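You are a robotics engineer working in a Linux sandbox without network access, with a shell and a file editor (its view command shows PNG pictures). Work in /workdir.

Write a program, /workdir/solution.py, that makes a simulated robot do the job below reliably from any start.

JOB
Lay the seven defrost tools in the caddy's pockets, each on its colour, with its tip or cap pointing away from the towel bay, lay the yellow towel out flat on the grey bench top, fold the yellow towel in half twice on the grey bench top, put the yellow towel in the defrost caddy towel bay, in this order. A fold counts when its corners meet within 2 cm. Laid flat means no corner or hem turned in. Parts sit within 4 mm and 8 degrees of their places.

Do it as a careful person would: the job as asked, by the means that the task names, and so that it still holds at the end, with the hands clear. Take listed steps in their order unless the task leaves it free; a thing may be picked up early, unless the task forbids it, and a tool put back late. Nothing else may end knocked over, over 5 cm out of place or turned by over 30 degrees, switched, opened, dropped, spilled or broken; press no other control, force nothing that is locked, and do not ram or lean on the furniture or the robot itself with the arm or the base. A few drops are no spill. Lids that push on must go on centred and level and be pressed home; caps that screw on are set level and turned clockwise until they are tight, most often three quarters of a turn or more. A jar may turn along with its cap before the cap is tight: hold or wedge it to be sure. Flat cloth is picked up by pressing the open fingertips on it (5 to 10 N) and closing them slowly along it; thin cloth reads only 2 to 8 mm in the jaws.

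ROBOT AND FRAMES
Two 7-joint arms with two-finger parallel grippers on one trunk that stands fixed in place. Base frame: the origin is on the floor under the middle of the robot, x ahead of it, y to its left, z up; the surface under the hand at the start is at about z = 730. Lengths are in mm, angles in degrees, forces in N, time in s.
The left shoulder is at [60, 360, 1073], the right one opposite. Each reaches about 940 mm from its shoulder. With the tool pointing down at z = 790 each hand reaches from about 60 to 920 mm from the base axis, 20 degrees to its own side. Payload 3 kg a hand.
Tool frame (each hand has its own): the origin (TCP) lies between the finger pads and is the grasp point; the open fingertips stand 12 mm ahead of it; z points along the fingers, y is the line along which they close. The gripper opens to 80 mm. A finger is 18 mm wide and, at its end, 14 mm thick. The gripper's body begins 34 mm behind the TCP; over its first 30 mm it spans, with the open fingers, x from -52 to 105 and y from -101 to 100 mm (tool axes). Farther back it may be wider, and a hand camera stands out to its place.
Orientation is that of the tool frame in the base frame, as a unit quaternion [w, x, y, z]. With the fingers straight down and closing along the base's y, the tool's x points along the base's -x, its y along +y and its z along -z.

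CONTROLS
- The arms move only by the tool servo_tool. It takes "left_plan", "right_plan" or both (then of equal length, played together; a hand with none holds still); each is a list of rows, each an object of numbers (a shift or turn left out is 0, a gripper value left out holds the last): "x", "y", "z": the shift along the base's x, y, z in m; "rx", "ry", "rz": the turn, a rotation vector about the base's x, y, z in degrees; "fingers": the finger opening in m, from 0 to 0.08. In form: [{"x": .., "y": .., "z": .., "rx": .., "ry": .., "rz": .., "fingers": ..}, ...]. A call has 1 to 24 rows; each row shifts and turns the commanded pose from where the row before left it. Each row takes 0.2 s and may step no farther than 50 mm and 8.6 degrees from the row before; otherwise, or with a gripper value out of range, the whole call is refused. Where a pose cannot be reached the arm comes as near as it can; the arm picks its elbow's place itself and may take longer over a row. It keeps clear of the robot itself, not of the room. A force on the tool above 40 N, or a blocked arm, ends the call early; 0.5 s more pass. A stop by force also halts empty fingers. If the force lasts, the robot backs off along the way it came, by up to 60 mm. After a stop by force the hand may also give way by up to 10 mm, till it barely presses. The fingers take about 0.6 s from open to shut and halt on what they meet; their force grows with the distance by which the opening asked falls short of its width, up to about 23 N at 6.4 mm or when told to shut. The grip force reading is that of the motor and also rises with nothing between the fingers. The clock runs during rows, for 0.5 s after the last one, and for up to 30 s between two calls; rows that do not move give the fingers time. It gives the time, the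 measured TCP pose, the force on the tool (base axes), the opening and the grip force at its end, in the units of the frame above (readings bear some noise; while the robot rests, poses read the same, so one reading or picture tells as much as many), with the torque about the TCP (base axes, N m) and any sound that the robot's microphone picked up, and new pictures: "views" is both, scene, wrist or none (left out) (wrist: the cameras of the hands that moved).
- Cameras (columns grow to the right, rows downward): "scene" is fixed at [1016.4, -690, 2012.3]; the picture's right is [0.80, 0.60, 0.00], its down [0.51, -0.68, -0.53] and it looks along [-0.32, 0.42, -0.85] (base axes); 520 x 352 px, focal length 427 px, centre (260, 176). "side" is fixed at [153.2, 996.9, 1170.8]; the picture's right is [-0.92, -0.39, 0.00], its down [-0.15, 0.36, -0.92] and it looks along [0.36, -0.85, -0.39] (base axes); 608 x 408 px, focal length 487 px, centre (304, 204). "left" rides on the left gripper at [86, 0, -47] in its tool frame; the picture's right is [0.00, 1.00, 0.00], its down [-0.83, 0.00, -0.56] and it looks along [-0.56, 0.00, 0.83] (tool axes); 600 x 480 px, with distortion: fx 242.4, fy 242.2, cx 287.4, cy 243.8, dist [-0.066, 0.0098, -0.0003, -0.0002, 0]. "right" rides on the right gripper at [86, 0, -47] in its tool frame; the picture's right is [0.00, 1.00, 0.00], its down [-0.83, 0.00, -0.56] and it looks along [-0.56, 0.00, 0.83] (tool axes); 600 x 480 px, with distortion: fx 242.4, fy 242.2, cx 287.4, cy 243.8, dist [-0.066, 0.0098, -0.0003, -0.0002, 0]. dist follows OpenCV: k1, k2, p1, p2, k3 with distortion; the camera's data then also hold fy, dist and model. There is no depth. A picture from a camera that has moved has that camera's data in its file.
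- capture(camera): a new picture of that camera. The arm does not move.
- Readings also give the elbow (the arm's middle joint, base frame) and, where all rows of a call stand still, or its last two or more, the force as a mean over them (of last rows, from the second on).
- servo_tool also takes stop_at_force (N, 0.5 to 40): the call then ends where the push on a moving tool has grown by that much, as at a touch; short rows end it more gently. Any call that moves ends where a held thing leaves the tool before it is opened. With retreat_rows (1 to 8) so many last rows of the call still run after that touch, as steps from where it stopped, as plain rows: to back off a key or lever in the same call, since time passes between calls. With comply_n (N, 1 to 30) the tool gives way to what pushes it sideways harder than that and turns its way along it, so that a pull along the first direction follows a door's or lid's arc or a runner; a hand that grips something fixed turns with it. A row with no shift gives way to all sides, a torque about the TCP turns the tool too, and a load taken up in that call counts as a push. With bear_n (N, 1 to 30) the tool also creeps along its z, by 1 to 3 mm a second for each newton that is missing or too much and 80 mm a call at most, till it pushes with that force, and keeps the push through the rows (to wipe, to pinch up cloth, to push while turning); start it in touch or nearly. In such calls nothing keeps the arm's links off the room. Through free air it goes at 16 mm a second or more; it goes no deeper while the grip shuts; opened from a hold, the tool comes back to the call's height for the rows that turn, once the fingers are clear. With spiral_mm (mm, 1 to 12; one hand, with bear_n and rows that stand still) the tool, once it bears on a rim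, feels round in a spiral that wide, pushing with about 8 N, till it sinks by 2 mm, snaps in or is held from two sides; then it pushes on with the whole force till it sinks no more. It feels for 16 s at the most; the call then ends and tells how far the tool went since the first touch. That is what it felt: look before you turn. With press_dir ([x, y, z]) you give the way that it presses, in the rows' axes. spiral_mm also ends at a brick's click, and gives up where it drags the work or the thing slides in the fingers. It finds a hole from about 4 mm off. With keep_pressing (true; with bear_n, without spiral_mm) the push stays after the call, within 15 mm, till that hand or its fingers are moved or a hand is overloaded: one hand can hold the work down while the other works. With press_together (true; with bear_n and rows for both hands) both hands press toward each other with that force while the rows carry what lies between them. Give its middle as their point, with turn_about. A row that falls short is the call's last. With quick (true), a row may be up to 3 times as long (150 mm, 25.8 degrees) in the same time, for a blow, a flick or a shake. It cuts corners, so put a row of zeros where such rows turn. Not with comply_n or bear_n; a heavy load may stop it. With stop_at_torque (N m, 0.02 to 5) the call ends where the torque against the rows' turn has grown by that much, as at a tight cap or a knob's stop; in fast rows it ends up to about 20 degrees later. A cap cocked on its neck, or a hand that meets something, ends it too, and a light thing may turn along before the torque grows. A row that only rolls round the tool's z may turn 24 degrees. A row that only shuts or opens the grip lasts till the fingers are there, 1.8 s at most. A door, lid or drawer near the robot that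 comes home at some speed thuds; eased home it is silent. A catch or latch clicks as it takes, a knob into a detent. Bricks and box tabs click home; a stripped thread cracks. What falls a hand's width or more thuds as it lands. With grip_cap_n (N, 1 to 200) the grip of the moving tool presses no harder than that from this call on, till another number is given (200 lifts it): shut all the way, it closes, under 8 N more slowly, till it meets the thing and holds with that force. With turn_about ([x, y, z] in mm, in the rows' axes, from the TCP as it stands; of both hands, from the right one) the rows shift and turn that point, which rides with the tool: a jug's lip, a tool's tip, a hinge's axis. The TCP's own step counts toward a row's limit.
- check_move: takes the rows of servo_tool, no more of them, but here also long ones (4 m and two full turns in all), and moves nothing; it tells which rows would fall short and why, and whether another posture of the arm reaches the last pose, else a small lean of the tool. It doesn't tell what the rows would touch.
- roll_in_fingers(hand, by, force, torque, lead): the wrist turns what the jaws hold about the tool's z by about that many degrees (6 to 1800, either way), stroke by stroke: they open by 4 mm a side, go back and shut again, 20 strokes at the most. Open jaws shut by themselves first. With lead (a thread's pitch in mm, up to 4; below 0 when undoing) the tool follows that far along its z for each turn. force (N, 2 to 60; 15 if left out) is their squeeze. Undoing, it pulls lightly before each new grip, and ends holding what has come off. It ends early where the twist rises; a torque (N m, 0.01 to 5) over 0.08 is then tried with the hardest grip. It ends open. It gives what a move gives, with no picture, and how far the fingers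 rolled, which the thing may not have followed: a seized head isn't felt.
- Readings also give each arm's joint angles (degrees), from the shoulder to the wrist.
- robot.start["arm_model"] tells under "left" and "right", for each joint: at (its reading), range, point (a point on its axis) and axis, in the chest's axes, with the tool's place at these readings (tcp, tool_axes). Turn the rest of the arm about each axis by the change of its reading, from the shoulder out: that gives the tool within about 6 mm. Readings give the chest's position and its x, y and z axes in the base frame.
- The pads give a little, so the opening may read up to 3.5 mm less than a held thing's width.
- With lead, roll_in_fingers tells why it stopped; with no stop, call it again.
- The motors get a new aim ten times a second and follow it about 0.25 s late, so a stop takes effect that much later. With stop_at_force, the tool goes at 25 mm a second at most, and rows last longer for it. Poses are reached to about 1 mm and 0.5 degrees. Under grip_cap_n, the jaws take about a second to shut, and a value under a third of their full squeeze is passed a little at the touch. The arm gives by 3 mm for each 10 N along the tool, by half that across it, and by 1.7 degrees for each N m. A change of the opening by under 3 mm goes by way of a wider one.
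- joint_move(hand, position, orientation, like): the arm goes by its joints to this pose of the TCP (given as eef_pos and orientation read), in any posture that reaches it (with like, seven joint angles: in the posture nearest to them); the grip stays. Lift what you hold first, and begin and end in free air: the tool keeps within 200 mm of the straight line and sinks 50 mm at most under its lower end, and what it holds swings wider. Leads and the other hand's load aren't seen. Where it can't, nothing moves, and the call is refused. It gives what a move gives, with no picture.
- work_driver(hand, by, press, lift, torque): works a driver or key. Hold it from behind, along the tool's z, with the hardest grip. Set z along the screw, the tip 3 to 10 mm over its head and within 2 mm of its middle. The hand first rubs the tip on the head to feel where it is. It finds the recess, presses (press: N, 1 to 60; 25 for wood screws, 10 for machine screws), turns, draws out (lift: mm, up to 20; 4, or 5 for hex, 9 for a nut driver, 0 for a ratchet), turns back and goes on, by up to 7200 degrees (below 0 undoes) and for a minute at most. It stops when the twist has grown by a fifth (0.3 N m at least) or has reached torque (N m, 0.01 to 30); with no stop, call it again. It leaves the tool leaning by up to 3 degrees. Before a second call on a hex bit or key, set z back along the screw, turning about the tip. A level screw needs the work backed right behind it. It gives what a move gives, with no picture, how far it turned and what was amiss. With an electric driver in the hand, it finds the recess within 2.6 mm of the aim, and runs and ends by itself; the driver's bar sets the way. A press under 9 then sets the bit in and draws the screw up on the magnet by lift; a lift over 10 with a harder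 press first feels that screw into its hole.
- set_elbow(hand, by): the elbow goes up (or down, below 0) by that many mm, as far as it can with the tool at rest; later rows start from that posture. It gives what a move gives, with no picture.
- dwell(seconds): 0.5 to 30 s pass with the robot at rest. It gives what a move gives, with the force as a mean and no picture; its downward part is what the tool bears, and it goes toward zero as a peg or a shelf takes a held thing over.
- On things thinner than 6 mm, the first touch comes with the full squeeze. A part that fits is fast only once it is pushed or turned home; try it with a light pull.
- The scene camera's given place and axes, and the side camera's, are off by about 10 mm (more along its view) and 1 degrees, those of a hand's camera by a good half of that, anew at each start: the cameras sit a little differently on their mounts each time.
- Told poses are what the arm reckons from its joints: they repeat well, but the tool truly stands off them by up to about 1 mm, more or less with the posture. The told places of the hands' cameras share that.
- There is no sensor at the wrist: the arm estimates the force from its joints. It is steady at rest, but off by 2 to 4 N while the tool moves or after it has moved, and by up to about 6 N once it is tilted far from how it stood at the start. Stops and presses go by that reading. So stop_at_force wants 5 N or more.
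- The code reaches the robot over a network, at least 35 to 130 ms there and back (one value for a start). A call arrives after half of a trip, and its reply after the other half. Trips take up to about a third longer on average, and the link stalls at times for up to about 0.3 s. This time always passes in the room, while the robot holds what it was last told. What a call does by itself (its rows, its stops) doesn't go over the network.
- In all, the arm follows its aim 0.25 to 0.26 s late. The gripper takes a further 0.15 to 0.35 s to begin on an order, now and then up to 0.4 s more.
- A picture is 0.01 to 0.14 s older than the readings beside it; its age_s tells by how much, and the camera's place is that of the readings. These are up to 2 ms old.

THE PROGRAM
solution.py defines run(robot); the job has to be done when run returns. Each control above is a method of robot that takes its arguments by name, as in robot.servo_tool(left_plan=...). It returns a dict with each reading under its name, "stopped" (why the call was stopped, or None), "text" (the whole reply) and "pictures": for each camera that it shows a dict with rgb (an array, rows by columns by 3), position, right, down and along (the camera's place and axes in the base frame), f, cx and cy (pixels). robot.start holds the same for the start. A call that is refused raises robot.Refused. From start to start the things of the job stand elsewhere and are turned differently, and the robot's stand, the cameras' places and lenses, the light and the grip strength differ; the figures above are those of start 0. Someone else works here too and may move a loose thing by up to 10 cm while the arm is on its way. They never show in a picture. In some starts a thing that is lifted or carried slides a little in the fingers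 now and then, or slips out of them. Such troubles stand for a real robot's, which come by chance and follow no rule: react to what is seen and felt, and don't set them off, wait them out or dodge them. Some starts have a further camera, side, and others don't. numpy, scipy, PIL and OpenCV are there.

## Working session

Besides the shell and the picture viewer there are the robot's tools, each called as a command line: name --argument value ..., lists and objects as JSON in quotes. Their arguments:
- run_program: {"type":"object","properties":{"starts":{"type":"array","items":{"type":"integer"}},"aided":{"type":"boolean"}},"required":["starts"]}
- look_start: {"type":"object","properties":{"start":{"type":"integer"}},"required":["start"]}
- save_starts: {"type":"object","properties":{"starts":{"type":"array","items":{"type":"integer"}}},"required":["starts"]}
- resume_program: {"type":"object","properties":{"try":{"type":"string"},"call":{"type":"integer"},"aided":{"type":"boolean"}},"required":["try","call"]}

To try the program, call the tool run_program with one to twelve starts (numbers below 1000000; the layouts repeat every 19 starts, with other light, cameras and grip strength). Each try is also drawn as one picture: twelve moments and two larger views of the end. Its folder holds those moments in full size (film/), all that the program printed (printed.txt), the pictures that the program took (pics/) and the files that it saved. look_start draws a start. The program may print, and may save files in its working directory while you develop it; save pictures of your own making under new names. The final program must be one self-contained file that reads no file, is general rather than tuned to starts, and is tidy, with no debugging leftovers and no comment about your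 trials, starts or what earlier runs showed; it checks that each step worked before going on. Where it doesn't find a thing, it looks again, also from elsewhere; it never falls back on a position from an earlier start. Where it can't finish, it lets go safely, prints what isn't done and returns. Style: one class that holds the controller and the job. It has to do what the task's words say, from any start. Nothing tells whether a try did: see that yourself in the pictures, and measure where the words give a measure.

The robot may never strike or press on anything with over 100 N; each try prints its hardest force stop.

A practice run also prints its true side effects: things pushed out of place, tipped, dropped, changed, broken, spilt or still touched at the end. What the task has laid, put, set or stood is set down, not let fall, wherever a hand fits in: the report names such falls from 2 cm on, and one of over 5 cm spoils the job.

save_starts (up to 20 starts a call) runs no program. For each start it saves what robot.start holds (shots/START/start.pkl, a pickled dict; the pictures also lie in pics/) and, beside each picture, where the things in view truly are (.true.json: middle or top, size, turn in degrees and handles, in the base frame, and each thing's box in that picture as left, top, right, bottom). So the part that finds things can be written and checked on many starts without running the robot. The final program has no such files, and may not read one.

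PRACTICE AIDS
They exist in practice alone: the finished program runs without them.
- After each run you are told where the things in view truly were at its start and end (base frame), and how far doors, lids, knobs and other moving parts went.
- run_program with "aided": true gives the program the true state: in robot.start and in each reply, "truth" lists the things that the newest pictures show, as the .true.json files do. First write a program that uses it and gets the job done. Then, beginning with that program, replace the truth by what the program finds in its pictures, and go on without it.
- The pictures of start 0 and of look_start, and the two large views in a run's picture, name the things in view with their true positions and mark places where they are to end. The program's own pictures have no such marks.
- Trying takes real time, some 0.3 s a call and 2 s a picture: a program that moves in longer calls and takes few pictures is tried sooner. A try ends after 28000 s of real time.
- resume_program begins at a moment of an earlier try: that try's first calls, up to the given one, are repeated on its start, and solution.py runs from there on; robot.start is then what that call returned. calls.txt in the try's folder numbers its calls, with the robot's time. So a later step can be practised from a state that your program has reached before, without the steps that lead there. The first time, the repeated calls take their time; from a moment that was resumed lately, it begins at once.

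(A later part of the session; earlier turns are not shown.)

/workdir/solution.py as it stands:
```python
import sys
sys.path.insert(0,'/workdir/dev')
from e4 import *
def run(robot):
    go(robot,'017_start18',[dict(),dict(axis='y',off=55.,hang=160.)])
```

```bash
cd /workdir/dev; ls -la; cat build.py; cat toolconst.py; cat core.py
```

```text
total 4776
drwxr-xr-x 3 agent agent    4096 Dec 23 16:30 .
drwxr-xr-x 7 agent agent    4096 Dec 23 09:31 ..
drwxr-xr-x 2 agent agent    4096 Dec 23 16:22 __pycache__
-rw-r--r-- 1 agent agent     375 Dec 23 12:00 build.py
-rw-r--r-- 1 agent agent   23343 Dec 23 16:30 cloth.py
-rw-r--r-- 1 agent agent   15087 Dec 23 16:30 core.py
-rw-r--r-- 1 agent agent       1 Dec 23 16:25 counter
-rw-r--r-- 1 agent agent     792 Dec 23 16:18 cs.py
-rw-r--r-- 1 agent agent     825 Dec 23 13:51 e1.py
-rw-r--r-- 1 agent agent     427 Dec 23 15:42 e2.py
-rw-r--r-- 1 agent agent    6267 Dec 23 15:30 e3.py
-rw-r--r-- 1 agent agent    1764 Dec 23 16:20 e4.py
-rw-r--r-- 1 agent agent    5268 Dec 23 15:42 fold.py
-rw-r--r-- 1 agent agent    3875 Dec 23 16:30 harness.py
-rw-r--r-- 1 agent agent   51307 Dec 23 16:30 job.py
-rwxr-xr-x 1 agent agent     299 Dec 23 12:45 lg.sh
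-rw-r--r-- 1 agent agent    4852 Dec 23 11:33 lib.py
-rw-r--r-- 1 agent agent  830713 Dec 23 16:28 m1.png
-rw-r--r-- 1 agent agent 3826647 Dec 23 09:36 m2.png
-rw-r--r-- 1 agent agent     616 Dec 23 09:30 mont.py
-rw-r--r-- 1 agent agent    6891 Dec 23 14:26 see.py
-rw-r--r-- 1 agent agent     548 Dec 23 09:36 show.py
-rw-r--r-- 1 agent agent     677 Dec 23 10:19 showm.py
-rwxr-xr-x 1 agent agent     135 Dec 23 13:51 sol.sh
-rw-r--r-- 1 agent agent     579 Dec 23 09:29 summ.py
-rw-r--r-- 1 agent agent     952 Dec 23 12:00 t1.py
-rw-r--r-- 1 agent agent     800 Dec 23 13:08 t2.py
-rw-r--r-- 1 agent agent    2092 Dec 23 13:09 t3.py
-rw-r--r-- 1 agent agent     625 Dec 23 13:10 t4.py
-rw-r--r-- 1 agent agent     446 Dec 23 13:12 t5.py
-rw-r--r-- 1 agent agent     793 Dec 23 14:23 t6.py
-rw-r--r-- 1 agent agent     912 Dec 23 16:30 t7.py
-rw-r--r-- 1 agent agent     740 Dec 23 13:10 toolconst.py
-rw-r--r-- 1 agent agent    1063 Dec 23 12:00 vs.py
import sys,os
d='/workdir/dev/'
rd=lambda n:open(d+n).read() if os.path.exists(d+n) else ''
s=rd('core.py').replace('#TOOLCONST\n',rd('toolconst.py')).replace('        #INIT\n',rd('init.py'))
for n in ('see.py','tools.py','cloth.py','fold.py','main.py'):
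    if rd(n): s+='\n'+rd(n)
open(d+'job.py','w').write(s)
if len(sys.argv)>1: open('/workdir/solution.py','w').write(s)

# The caddy, in its own frame: x runs from the towel bay to the pockets.
RIM, POCKET_FLOOR, POCKET_MARGIN = 754.0, 748.0, 1.8
BAY_CENTRE, BAY_SIZE, BAY_FLOOR = (-72.0, 0.0), (190.0, 252.0), 734.0
# Each pocket's centre, the length and width of its coloured floor, and that colour.
POCKETS = {
    "seal wax stick": (99.5, -114.8, 80.0, 24.0, (235, 125, 40)),
    "probe thermometer": (99.5, -71.4, 110.0, 28.0, (215, 35, 45)),
    "door wedge": (63.5, -29.0, 50.0, 22.0, (25, 75, 220)),
    "drain bung": (130.5, -29.0, 60.0, 22.0, (18, 20, 28)),
    "de-icer spray": (99.5, 16.6, 100.0, 34.0, (225, 228, 235)),
    "seal brush": (99.5, 60.3, 120.0, 18.0, (25, 150, 70)),
    "frost scraper": (99.5, 106.7, 120.0, 40.0, (240, 220, 60)),
}
"""Packs the defrost caddy: seven tools into their pockets, then the towel, laid flat and folded twice."""
import cv2
import numpy as np
from scipy.optimize import least_squares
from scipy.spatial.transform import Rotation

HANDS = ("left", "right")
SHOULDER = {"left": np.array([60.0, 360.0, 1073.0]), "right": np.array([60.0, -360.0, 1073.0])}
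# How far a hand can turn about the vertical, counted from the line from its shoulder.
WRIST_TURN = {"left": (-198.0, 108.0), "right": (-108.0, 198.0)}
REACH, TUCKED = 700.0, 195.0  # most and least from shoulder to wrist
TIP = 12.0  # fingertips ahead of the TCP
CAMERA_AT = np.array([86.0, 0.0, -47.0])
CAMERA_LEAN = 34.2
UP = np.array([0.0, 0.0, 1.0])
BENCH = 730.0

TOWEL_LONG, TOWEL_SHORT, CLOTH = 400.0, 300.0, 4.0
HEM_GRIP = (14.0, 28.0)  # a long hem is pinched this far in from the hem and from the side
#TOOLCONST


class Trouble(Exception):
    """A step did not go as planned."""


def turn(axis, degrees):
    """Rotation matrix about an axis, given as a letter or a vector."""
    axis = np.eye(3)["xyz".index(axis)] if isinstance(axis, str) else unit(axis)
    return Rotation.from_rotvec(axis * np.radians(degrees)).as_matrix()


def down(yaw=0.0, pitch=0.0):
    """Hand pointing down; its camera looks toward yaw, and more steeply with a positive pitch."""
    return turn("z", yaw) @ turn("y", pitch) @ np.diag([-1.0, 1.0, -1.0])


def unit(v):
    v = np.asarray(v, float)
    return v / max(np.linalg.norm(v), 1e-9)


def heading(v):
    return float(np.degrees(np.arctan2(v[1], v[0])))


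def toward(degrees):
    return np.array([np.cos(np.radians(degrees)), np.sin(np.radians(degrees))])


def wrap(degrees, period=360.0):
    return (degrees + period / 2) % period - period / 2


def at(xy, z):
    return np.array([xy[0], xy[1], z], float)


def cross2(a, b):
    return a[..., 0] * b[..., 1] - a[..., 1] * b[..., 0]


def angle_between(a, b):
    return float(np.degrees(np.arccos(np.clip(unit(a) @ unit(b), -1, 1))))


class DefrostJob:
    def __init__(self, robot):
        self.robot = robot
        self.state = robot.start
        self.mount = {hand: np.zeros(6) for hand in HANDS}
        self.caddy = None
        #INIT

    # ------------------------------------------------------------------ arms

    def position(self, hand):
        return np.array(self.state[hand + "_eef_pos"], float)

    def rotation(self, hand):
        w, x, y, z = self.state[hand + "_orientation"]
        return Rotation.from_quat([x, y, z, w]).as_matrix()

    def opening(self, hand):
        return self.state[hand + "_opening"]

    def force(self, hand):
        return np.array(self.state[hand + "_contact_force"], float)

    @staticmethod
    def stretch(hand, position, rotation):
        """Distance from the shoulder to the wrist with the tool at this pose."""
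        axis = rotation[:, 2]
        offset = position - 207.0 * axis - SHOULDER[hand]
        along = offset @ axis
        return float(np.hypot(along, np.linalg.norm(offset - along * axis) - 88.0))

    def within_reach(self, hand, position, rotation, most=40.0):
        """The rotation, leant toward the shoulder or away from it by as much as the arm needs."""
        axis = np.cross(position - SHOULDER[hand], UP)
        way = 1.0 if self.stretch(hand, position, rotation) > REACH else -1.0
        for lean in np.arange(0.0, most + 1.0, 2.0):
            leant = turn(axis, way * lean) @ rotation
            if TUCKED <= self.stretch(hand, position, leant) <= REACH:
                break
        return leant

    @staticmethod
    def wrist_turn(hand, position, yaw):
        """The wrist's turn for this yaw, taken in the 360 degrees around the middle of its range."""
        middle = sum(WRIST_TURN[hand]) / 2
        return middle + wrap(yaw - heading(position[:2] - SHOULDER[hand][:2]) - middle)

    def wrist_room(self, hand, position, yaw):
        low, high = WRIST_TURN[hand]
        value = self.wrist_turn(hand, position, yaw)
        return min(value - low, high - value)

    def unwind(self, hand, position, rotation):
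        """Splits a rotation into a lean and a yaw that does not jump within the wrist's range."""
        swing = np.cross(-UP, rotation[:, 2])
        lean = unit(swing) * np.arccos(np.clip(-rotation[2, 2], -1, 1))
        upright = Rotation.from_rotvec(-lean).as_matrix() @ rotation
        yaw = heading(-upright[:, 0])
        return lean, self.wrist_turn(hand, position, yaw) + heading(position - SHOULDER[hand])

    def between(self, hand, start, end, share):
        """A pose on the way between two, turning the way that the wrist can."""
        (lean0, yaw0), (lean1, yaw1) = self.unwind(hand, *start), self.unwind(hand, *end)
        lean = Rotation.from_rotvec(lean0 + (lean1 - lean0) * share).as_matrix()
        return start[0] + (end[0] - start[0]) * share, lean @ down(yaw0 + (yaw1 - yaw0) * share)

    def servo(self, **arguments):
        self.state = self.robot.servo_tool(**arguments)
        return self.state["stopped"]

    def travel(self, paths, step=45.0, fingers=None, settle=0, **options):
        """Moves one or both hands through lists of (position, rotation); returns why it stopped, if it did."""
        poses = {hand: (self.position(hand), self.rotation(hand)) for hand in paths}
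        plans = {hand: [] for hand in paths}
        for index in range(len(next(iter(paths.values())))):
            ends, count = {}, 1
            for hand, path in paths.items():
                position, rotation = path[index]
                ends[hand] = (np.asarray(position, float), poses[hand][1] if rotation is None else rotation)
                if rotation is not None and self.stretch(hand, *ends[hand]) < TUCKED - 15.0:
                    raise Trouble(f"a place is too near the {hand} shoulder")
                (lean0, yaw0), (lean1, yaw1) = self.unwind(hand, *poses[hand]), self.unwind(hand, *ends[hand])
                swing = np.degrees(np.linalg.norm(lean1 - lean0))
                degrees = min(swing + abs(yaw1 - yaw0), 1.25 * np.hypot(swing, yaw1 - yaw0))
                distance = np.linalg.norm(ends[hand][0] - poses[hand][0])
                count = max(count, int(np.ceil(max(distance / step, degrees / 8.3))))
            for hand in paths:
                before = poses[hand]
                for row in range(1, count + 1):
                    after = self.between(hand, poses[hand], ends[hand], row / count)
                    spin = Rotation.from_matrix(after[1] @ before[1].T).as_rotvec(degrees=True)
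                    spin *= min(1.0, 8.55 / max(np.linalg.norm(spin), 1e-9))
                    values = np.concatenate([(after[0] - before[0]) / 1000.0, spin])
                    plans[hand].append(dict(zip(("x", "y", "z", "rx", "ry", "rz"), values.tolist())))
                    before = after
            poses = ends
        for plan in plans.values():
            plan.extend({} for _ in range(settle))
            if fingers is not None:
                plan[0]["fingers"] = float(np.clip(fingers, 0.0, 80.0)) / 1000.0
        for first in range(0, len(next(iter(plans.values()))), 24):
            stopped = self.servo(**{hand + "_plan": plan[first:first + 24] for hand, plan in plans.items()}, **options)
            if stopped:
                return stopped
        return None

    def follow(self, paths, tolerance=12.0, **options):
        """Like travel, but a stop or a pose that is not reached is trouble."""
        stopped = self.travel(paths, **options)
        if stopped:
            raise Trouble(stopped)
        for hand, path in paths.items():
            if np.linalg.norm(self.position(hand) - path[-1][0]) > tolerance:
                raise Trouble(f"the {hand} hand did not get to its place")

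    def move(self, hand, position, rotation=None, **options):
        self.follow({hand: [(position, rotation)]}, **options)

    def hop(self, hand, position, rotation, clearance=130.0, **options):
        """Goes to a pose by way of a safe height over the bench."""
        here, path = self.position(hand), []
        level = BENCH + clearance
        if np.linalg.norm((position - here)[:2]) > 25.0 or angle_between(rotation[:, 1], self.rotation(hand)[:, 1]) > 10:
            if here[2] < level - 5.0:
                path.append((at(here, level), None))
            if position[2] < level - 5.0:
                path.append((at(position, level), rotation))
        self.follow({hand: path + [(position, rotation)]}, **options)

    def set_fingers(self, hands, width, **options):
        return self.servo(**{hand + "_plan": [{"fingers": float(width) / 1000.0}] for hand in hands}, **options)

    def park(self, hand):
        side = 1.0 if hand == "left" else -1.0
        place = np.array([420.0, 440.0 * side, 1040.0])
        if np.linalg.norm(self.position(hand) - place) > 20.0:
            self.hop(hand, place, down(0.0), clearance=220.0, tolerance=60.0)
        self.straighten(hand)

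    def straighten(self, hand):
        """Brings a raised arm whose shoulder or elbow has drifted round back to its plain posture."""
        side = -1.0 if hand == "left" else 1.0
        bearing = side * heading(self.position(hand) - SHOULDER[hand])
        joints = self.state[hand + "_joint angles"]
        if abs(joints[0] - bearing) > 45.0 or abs(joints[2]) > 45.0:
            try:
                self.state = self.robot.joint_move(
                    hand=hand, position=list(self.state[hand + "_eef_pos"]), orientation=list(self.state[hand + "_orientation"]),
                    like=[bearing, 0.0, 0.0, 110.0, 0.0, 70.0, bearing])
            except self.robot.Refused:
                self.state = self.robot.set_elbow(hand=hand, by=200.0)

    # --------------------------------------------------------------- cameras

    def photograph(self, hand):
        """A picture of a hand's camera, with the hand's pose and opening."""
        reply = self.robot.capture(camera=hand)
        if hand + "_eef_pos" in reply:
            self.state = {**self.state, **reply}
        return self.as_view(hand, reply["pictures"][hand])

    def as_view(self, hand, picture):
        axes = np.array([picture["right"], picture["down"], picture["along"]], float).T
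        return {"hand": hand, "rgb": np.asarray(picture["rgb"]), "place": np.array(picture["position"], float),
                "axes": Rotation.from_matrix(axes).as_matrix(),
                "focal": np.array([picture["f"], picture.get("fy", picture["f"])], float),
                "centre": np.array([picture["cx"], picture["cy"]], float),
                "dist": np.array(picture.get("dist", np.zeros(5)), float),
                "tcp": self.position(hand), "tool": self.rotation(hand), "opening": self.opening(hand)}

    def camera(self, view, mount=None):
        """The camera's place and axes, corrected for how it sits on its mount."""
        mount = self.mount[view["hand"]] if mount is None else mount
        axes = view["axes"] @ Rotation.from_rotvec(mount[3:], degrees=True).as_matrix()
        return view["place"] + view["axes"] @ mount[:3], axes

    def project(self, view, points, mount=None):
        """Pixels of points in the base frame; points that the lens cannot see land far outside."""
        place, axes = self.camera(view, mount)
        local = (np.asarray(points, float) - place) @ axes
        depth = np.maximum(local[..., 2], 1e-3)
        x, y = local[..., 0] / depth, local[..., 1] / depth
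        k1, k2, p1, p2, k3 = view["dist"]
        r2 = np.minimum(x * x + y * y, 4.0)
        radial = 1 + r2 * (k1 + r2 * (k2 + r2 * k3))
        seen = np.stack([x * radial + 2 * p1 * x * y + p2 * (r2 + 2 * x * x),
                         y * radial + 2 * p2 * x * y + p1 * (r2 + 2 * y * y)], -1)
        return np.clip(seen * view["focal"] + view["centre"] - 0.5, -4000.0, 4000.0)

    def on_plane(self, view, pixels, z):
        """Where the rays through these pixels meet a level plane."""
        matrix = np.array([[view["focal"][0], 0, view["centre"][0] - 0.5],
                           [0, view["focal"][1], view["centre"][1] - 0.5], [0, 0, 1]])
        flat = cv2.undistortPoints(np.asarray(pixels, float).reshape(-1, 1, 2), matrix, view["dist"])[:, 0]
        place, axes = self.camera(view)
        rays = np.column_stack([flat, np.ones(len(flat))]) @ axes.T
        return place + rays * ((z - place[2]) / np.minimum(rays[:, 2], -0.05))[:, None]

    def unblocked(self, view):
        """Mask of the pixels that the hand's own fingers and body do not cover."""
        mask = np.full(view["rgb"].shape[:2], 255, np.uint8)
        gap = view["opening"] / 2
        for side in (-1.0, 1.0):
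            for z0, z1, inner, outer, half in ((13.0, -13.0, -1.0, 16.0, 11.0), (-11.0, -36.0, 4.0, 33.0, 13.0)):
                box = [(x, side * (gap + y), z) for x in (-half, half) for y in (inner, outer) for z in (z0, z1)]
                pixels = self.project(view, view["tcp"] + np.array(box) @ view["tool"].T)
                cv2.fillConvexPoly(mask, cv2.convexHull(np.round(pixels).astype(np.int32)), 0)
        rim = np.array([(24.0, y, -33.0) for y in np.linspace(-90.0, 90.0, 13)])
        pixels = self.project(view, view["tcp"] + rim @ view["tool"].T)
        mask[int(pixels[:, 1].min()):] = 0
        mask[:2] = mask[:, :2] = mask[:, -2:] = 0
        return cv2.erode(mask, np.ones((7, 7), np.uint8))

    def from_above(self, view, image, low, size, scale, z):
        """An image of the view, redrawn on a level plane: rows run along x and columns along y from low."""
        rows, columns = np.mgrid[0:int(size[0] / scale), 0:int(size[1] / scale)]
        points = np.stack([low[0] + rows * scale, low[1] + columns * scale, np.full(rows.shape, float(z))], -1)
        pixels = self.project(view, points).astype(np.float32)
        return cv2.remap(image, pixels[..., 0], pixels[..., 1], cv2.INTER_LINEAR)

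    def viewpoint(self, hand, target, height, yaw=0.0, pitch=20.0, ahead=16.0):
        """A pose within reach from which the target shows clear of the fingers, as steeply as may be."""
        for pitch in np.arange(pitch, -31.0, -5.0):
            rotation = down(yaw, pitch)
            back = height * np.tan(np.radians(CAMERA_LEAN - ahead - pitch))
            position = at(target[:2] - back * toward(yaw), BENCH + height) - rotation @ CAMERA_AT
            if self.stretch(hand, position, rotation) <= REACH - 10.0:
                break
        return position, rotation

    def look(self, hand, target, height, yaw=0.0, pitch=20.0, ahead=16.0):
        position, rotation = self.viewpoint(hand, np.asarray(target, float), height, yaw, pitch, ahead)
        self.hop(hand, position, rotation, fingers=80.0, tolerance=80.0, settle=1)
        return self.photograph(hand)

    def in_caddy(self, points):
        """Base coordinates of points given in the caddy's frame, whose x runs from the bay to the pockets."""
        points = np.asarray(points, float)
        size = points.shape[-1]
        return points @ turn("z", self.caddy[2])[:size, :size].T + at(self.caddy, BENCH)[:size]
```

```bash
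cd /workdir/dev; cat see.py; cat harness.py; cat sol.sh; cat e2.py
```

```text
    # ----------------------------------------------------- seeing the caddy

    @staticmethod
    def chroma(rgb):
        """Red against green and yellow against blue, whatever the brightness."""
        red, green, blue = np.moveaxis(np.asarray(rgb, np.float32), -1, 0)
        total = red + green + blue + 60.0
        return np.stack([(red - green) / total, ((red + green) / 2 - blue) / total], -1)

    def match_pockets(self, view):
        """The caddy's pose that best explains the row of colours in a view, and how well it does."""
        low, size, scale = np.array([150.0, -450.0]), (900.0, 1300.0), 3.0
        image = self.from_above(view, self.chroma(view["rgb"]), low, size, scale, POCKET_FLOOR)
        image += np.random.default_rng(0).normal(0.0, 0.01, image.shape).astype(np.float32)
        best = (-1.0, None)
        for yaw in np.arange(-40.0, 41.0, 4.0):
            rotation = turn("z", yaw)[:2, :2]
            half = np.ceil(np.abs(rotation) @ (66.0, 130.0) / scale).astype(int)
            pattern = np.full((*(2 * half + 1), 3), (60, 70, 95), np.uint8)
            for x, y, length, width, colour in POCKETS.values():
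                box = (x - 99.5, y) + np.array([(-1, -1), (1, -1), (1, 1), (-1, 1)]) * (length / 2, width / 2)
                cv2.fillConvexPoly(pattern, np.round(box @ rotation.T / scale + half)[:, ::-1].astype(np.int32), colour)
            scores = cv2.matchTemplate(image, self.chroma(pattern), cv2.TM_CCOEFF_NORMED)
            cell = np.unravel_index(np.argmax(scores), scores.shape)
            if scores[cell] > best[0]:
                best = (float(scores[cell]), np.append(low + (cell + half) * scale - 99.5 * toward(yaw), yaw))
        return best

    def pocket_edges(self, view, names, reach):
        """Points on these pockets' outlines, the pixels near which they show, and the directions across them there."""
        points, normals = [], []
        for name in set(names) - {"drain bung"}:
            x, y, length, width, _ = POCKETS[name]
            for normal, depth, span in ((0, length, width), (90, width, length), (180, length, width), (270, width, length)):
                for along in np.linspace(-0.5, 0.5, max(3, int(span / 8))) * (span - 8.0):
                    points.append(at((x, y) + toward(normal) * (depth / 2 + 0.25) + toward(normal + 90) * along, 0.0))
                    normals.append(at(toward(normal), 0.0))
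        floor, normals = np.array(points) + (POCKET_FLOOR - BENCH) * UP, np.array(normals)
        rim = floor + POCKET_MARGIN * normals + (RIM - POCKET_FLOOR) * UP
        low, high, side, out = (self.project(view, self.in_caddy(p))
                                for p in (floor, rim, floor + np.cross(normals, UP), floor + normals))
        across = (side - low)[:, ::-1] * (1.0, -1.0)
        across *= (np.sign((across * (out - low)).sum(1)) / np.maximum(np.linalg.norm(across, axis=1), 1e-6))[:, None]
        gap = ((high - low) * across).sum(1)
        hidden = (gap < 0)[:, None]
        steps = np.arange(-reach - 1.0, reach + 1.01, 0.25)
        lines = (np.where(hidden, high, low)[:, None] + steps[:, None] * across[:, None]).astype(np.float32)
        colours = cv2.remap(view["rgb"].astype(np.float32), lines[..., 0], lines[..., 1], cv2.INTER_CUBIC)
        inner, outer = colours[:, :-8], colours[:, 8:]
        contrast = np.linalg.norm(inner - outer, axis=2) * (outer.max(2) < inner.max(2) + 20.0)
        clear = cv2.remap(self.unblocked(view), lines[..., 0], lines[..., 1], cv2.INTER_NEAREST).min(1) > 0
        good = clear & (contrast.max(1) > 22.0) & ((gap < 0) | (gap > 1.2))
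        found = lines[np.arange(len(lines)), contrast.argmax(1) + 4]
        return np.where(hidden, rim, floor)[good], found[good], across[good]

    def adjust_to_pockets(self, views, edges, hands):
        """Fits the caddy's pose and these hands' camera mounts to edge points; returns the share of them that agree."""
        spread = np.tile([6.0, 6.0, 8.0, 0.8, 0.8, 0.8], len(hands))

        def misfit(values):
            self.caddy = values[:3]
            self.mount.update(zip(hands, values[3:].reshape(-1, 6)))
            return np.concatenate([((self.project(view, self.in_caddy(points)) - found) * across).sum(1)
                                   for view, (points, found, across) in zip(views, edges)] + [0.5 * values[3:] / spread])

        if sum(len(points) for points, _, _ in edges) < 12:
            return 0.0
        fit = least_squares(misfit, np.concatenate([self.caddy] + [self.mount[hand] for hand in hands]),
                            loss="soft_l1", f_scale=0.3, max_nfev=40)
        return float(np.mean(np.abs(misfit(fit.x)) < 0.8))

    def fit_pockets(self, views, names, hands=(), reaches=(8.0, 5.0, 3.0, 2.0)):
        for reach in reaches:
            agreement = self.adjust_to_pockets(views, [self.pocket_edges(view, names, reach) for view in views], hands)
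        return agreement

    def find_caddy(self):
        """Searches the bench from high up for the row of pockets."""
        for place in ((520.0, 170.0), (560.0, -100.0), (520.0, 420.0), (620.0, 170.0)):
            view = self.look("left", place, 440.0)
            score, self.caddy = self.match_pockets(view)
            if score > 0.6:
                return view
        raise Trouble("the caddy was not found")

    def calibrate(self):
        """Finds the caddy and, from views of its pockets from several sides, how each camera sits on its hand."""
        # Each look: the point looked at in the caddy's frame, the hand's yaw, the camera's height and the hand's pitch.
        looks = {"left": (((75, 0), 0, 200, 10), ((75, 130), 0, 230, 10), ((75, -130), 0, 230, 10), ((75, 0), 60, 215, 12),
                          ((75, 0), -75, 215, 12), ((75, 0), -150, 400, 5)),
                 "right": (((75, -40), 0, 260, 5), ((75, -210), 0, 300, 5), ((75, -50), 45, 380, 20),
                           ((75, -50), 105, 300, 5))}
        for _ in range(3):
            self.park("right")
            views = [self.find_caddy()]
            for hand in HANDS:
                views += [self.look(hand, self.in_caddy(point), height, yaw + self.caddy[2], pitch, 8.0)
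                          for point, yaw, height, pitch in looks[hand]]
                self.park(hand)
            edges = []
            for view in views:
                self.caddy = self.match_pockets(view)[1]
                self.fit_pockets([view], POCKETS, [view["hand"]])
                edges.append(self.pocket_edges(view, POCKETS, 2.0))
                self.mount[view["hand"]] = np.zeros(6)
            self.adjust_to_pockets(views, edges, HANDS)
            if self.fit_pockets(views, POCKETS, HANDS, reaches=(3.0, 2.0)) > 0.75:
                return
            self.mount = {hand: np.zeros(6) for hand in HANDS}
        raise Trouble("the cameras could not be calibrated on the caddy")
import sys,time,pickle,builtins,os,functools
import numpy as np, cv2
sys.path.insert(0,'/workdir/dev')
import job
from job import *
_lf=open('log.txt','a',buffering=1)
def log(*a): builtins.print(*a,file=_lf)
job.print=log
np.set_printoptions(precision=1,suppress=True,linewidth=200)
class Spy:
    def __init__(s,r): s.r=r; s.n=0; s.start=r.start; s.Refused=r.Refused; s.truth={}; s.note(r.start); s.time=0
    def note(s,rep):
        for t in rep.get('truth') or []: s.truth[t['name']]=t
        s.time=rep.get('time',0)
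    def __getattr__(s,k):
        f=getattr(s.r,k)
        def g(**kw):
            s.n+=1; rep=f(**kw); s.note(rep); s.last=rep
            if rep.get('stopped'): log('   STOP',s.n,rep['stopped'][:110])
            return rep
        return g
class Dev(DefrostJob):
    trace=('pinch','draw_out','spread','fold_once','is_flat')
    def __init__(s,robot):
        super().__init__(Spy(robot)); s.t0=time.time(); s.k=0; s.tag=''; s.most=10; s.p=dict(b=30.,arch=[(.06,.1),(.2,.22),(.4,.31),(.6,.32),(.8,.23),(.94,.09),(1.,0.)],a2=22.,b2=41.,w2=56.,roll=7.,n3=10.); os.makedirs('v',exist_ok=True)
    def photograph(s,hand):
        v=super().photograph(hand); d=dict(v); d['truth']=s.robot.last.get('truth'); d['tag']=s.tag; d['n']=s.robot.n
        d['mount']=s.mount[hand].copy(); d['caddy']=s.caddy; d['rgb']=cv2.imencode('.png',v['rgb'])[1]
        pickle.dump(d,open('v/%03d.pkl'%s.k,'wb')); v['k']=s.k; s.k+=1
        return v
    def say(s,*a): log('[%d c%d t%.0f r%.0f]'%(s.k,s.robot.n,s.robot.time,time.time()-s.t0),*a)
    def tw(s):
        t=s.robot.truth.get('yellow towel')
        return (np.array(t['own_corners']).astype(int).tolist(),t['lies_open']) if t else None
    def find_towel(s,e,*a,**k):
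        s.tag='towel'; t=super().find_towel(e,*a,**k); b,sd,f=s.rectangle_of(t)
        s.say('towel area %.2f'%(t['area']/120000),sd,'fault %.0f'%f,[(c['at'].astype(int).tolist(),int(c['angle']),'S' if c['square'] else '') for c in t['corners']]); log('      truth',s.tw())
        return t
    def pinch(s,grips,*a,**k):
        r=super().pinch(grips,*a,**k); s.say('  pinch',r,[(h,s.position(h),round(g[1]),s.opening(h),s.state[h+'_grasp_force']) for h,g in grips.items()]); return r
    def turn_over(s,e,ends): s.say('TURN',e['at'],ends); return super().turn_over(e,ends)
    def follow(s,paths,**k):
        try: return super().follow(paths,**k)
        except Trouble:
            for h in paths: log('      FAIL',h,'want',paths[h][-1][0],'at',s.position(h),s.state[h+'_joint angles'],s.state[h+'_elbow'])
            log('      ',[l for l in s.state['text'].split('\n') if 'short' in l or 'reach' in l]); raise
    def draw_out(s,t,tip): s.say('DRAW',tip and tip['at']); return super().draw_out(t,tip)
    def spread(s,grips,finals,*a): s.say('SPREAD',[g[0] for g in grips.values()],a); return super().spread(grips,finals,*a)
    def corner_shift(s,h,e,l):
        s.tag='shift'; r=super().corner_shift(h,e,l); s.say('  shift',h,e,r,s.tw()[0]); return r
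    def lay_over(s,T,*a): super().lay_over(T,*a); s.say('  laid',[s.position(h) for h in T])
    def straighten(s,h):
        e=s.state[h+'_joint angles']; n=s.robot.n; super().straighten(h)
        if s.robot.n>n: log('      straighten',h,e,s.state[h+'_joint angles'])
    def calibrate(s):
        s.tag='cal'; super().calibrate(); s.say('CAL',s.caddy.round(2).tolist(),{h:m.round(2).tolist() for h,m in s.mount.items()}); s.keep()
    def keep(s): pickle.dump((s.caddy,s.mount),open('cal.pkl','wb'))
    def recall(s,run): s.caddy,s.mount=pickle.load(open('/workdir/runs/%s/cal.pkl'%run,'rb')); s.keep()
    def true_caddy(s):
        b=s.robot.truth['defrost caddy towel bay']; s.caddy=np.array([b['top'][0]+72,b['top'][1],0.])
def guard(f):
    import traceback
    try: f()
    except Exception: log(traceback.format_exc()); builtins.print(traceback.format_exc()[-90:])
#!/bin/bash
printf "import sys\nsys.path.insert(0,'/workdir/dev')\nfrom $1 import *\ndef run(robot):\n    $2\n" > /workdir/solution.py
from harness import *
def go(robot):
    j=Dev(robot); j.most=9
    def f():
        j.calibrate(); b=j.robot.truth['defrost caddy towel bay']; log('true caddy',b['top'][0]+72,b['top'][1])
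        t=j.lay_flat((680.,-380.)); j.say('FLAT')
        t=j.fold_lengthwise(t); j.say('ONCE'); t=j.fold_across(t); j.say('FOLDED'); j.put_in_bay(t); j.tag='bay'; j.look('left',j.in_caddy((-72,0)),260.); j.say('BAY',j.tw())
    guard(f)
```

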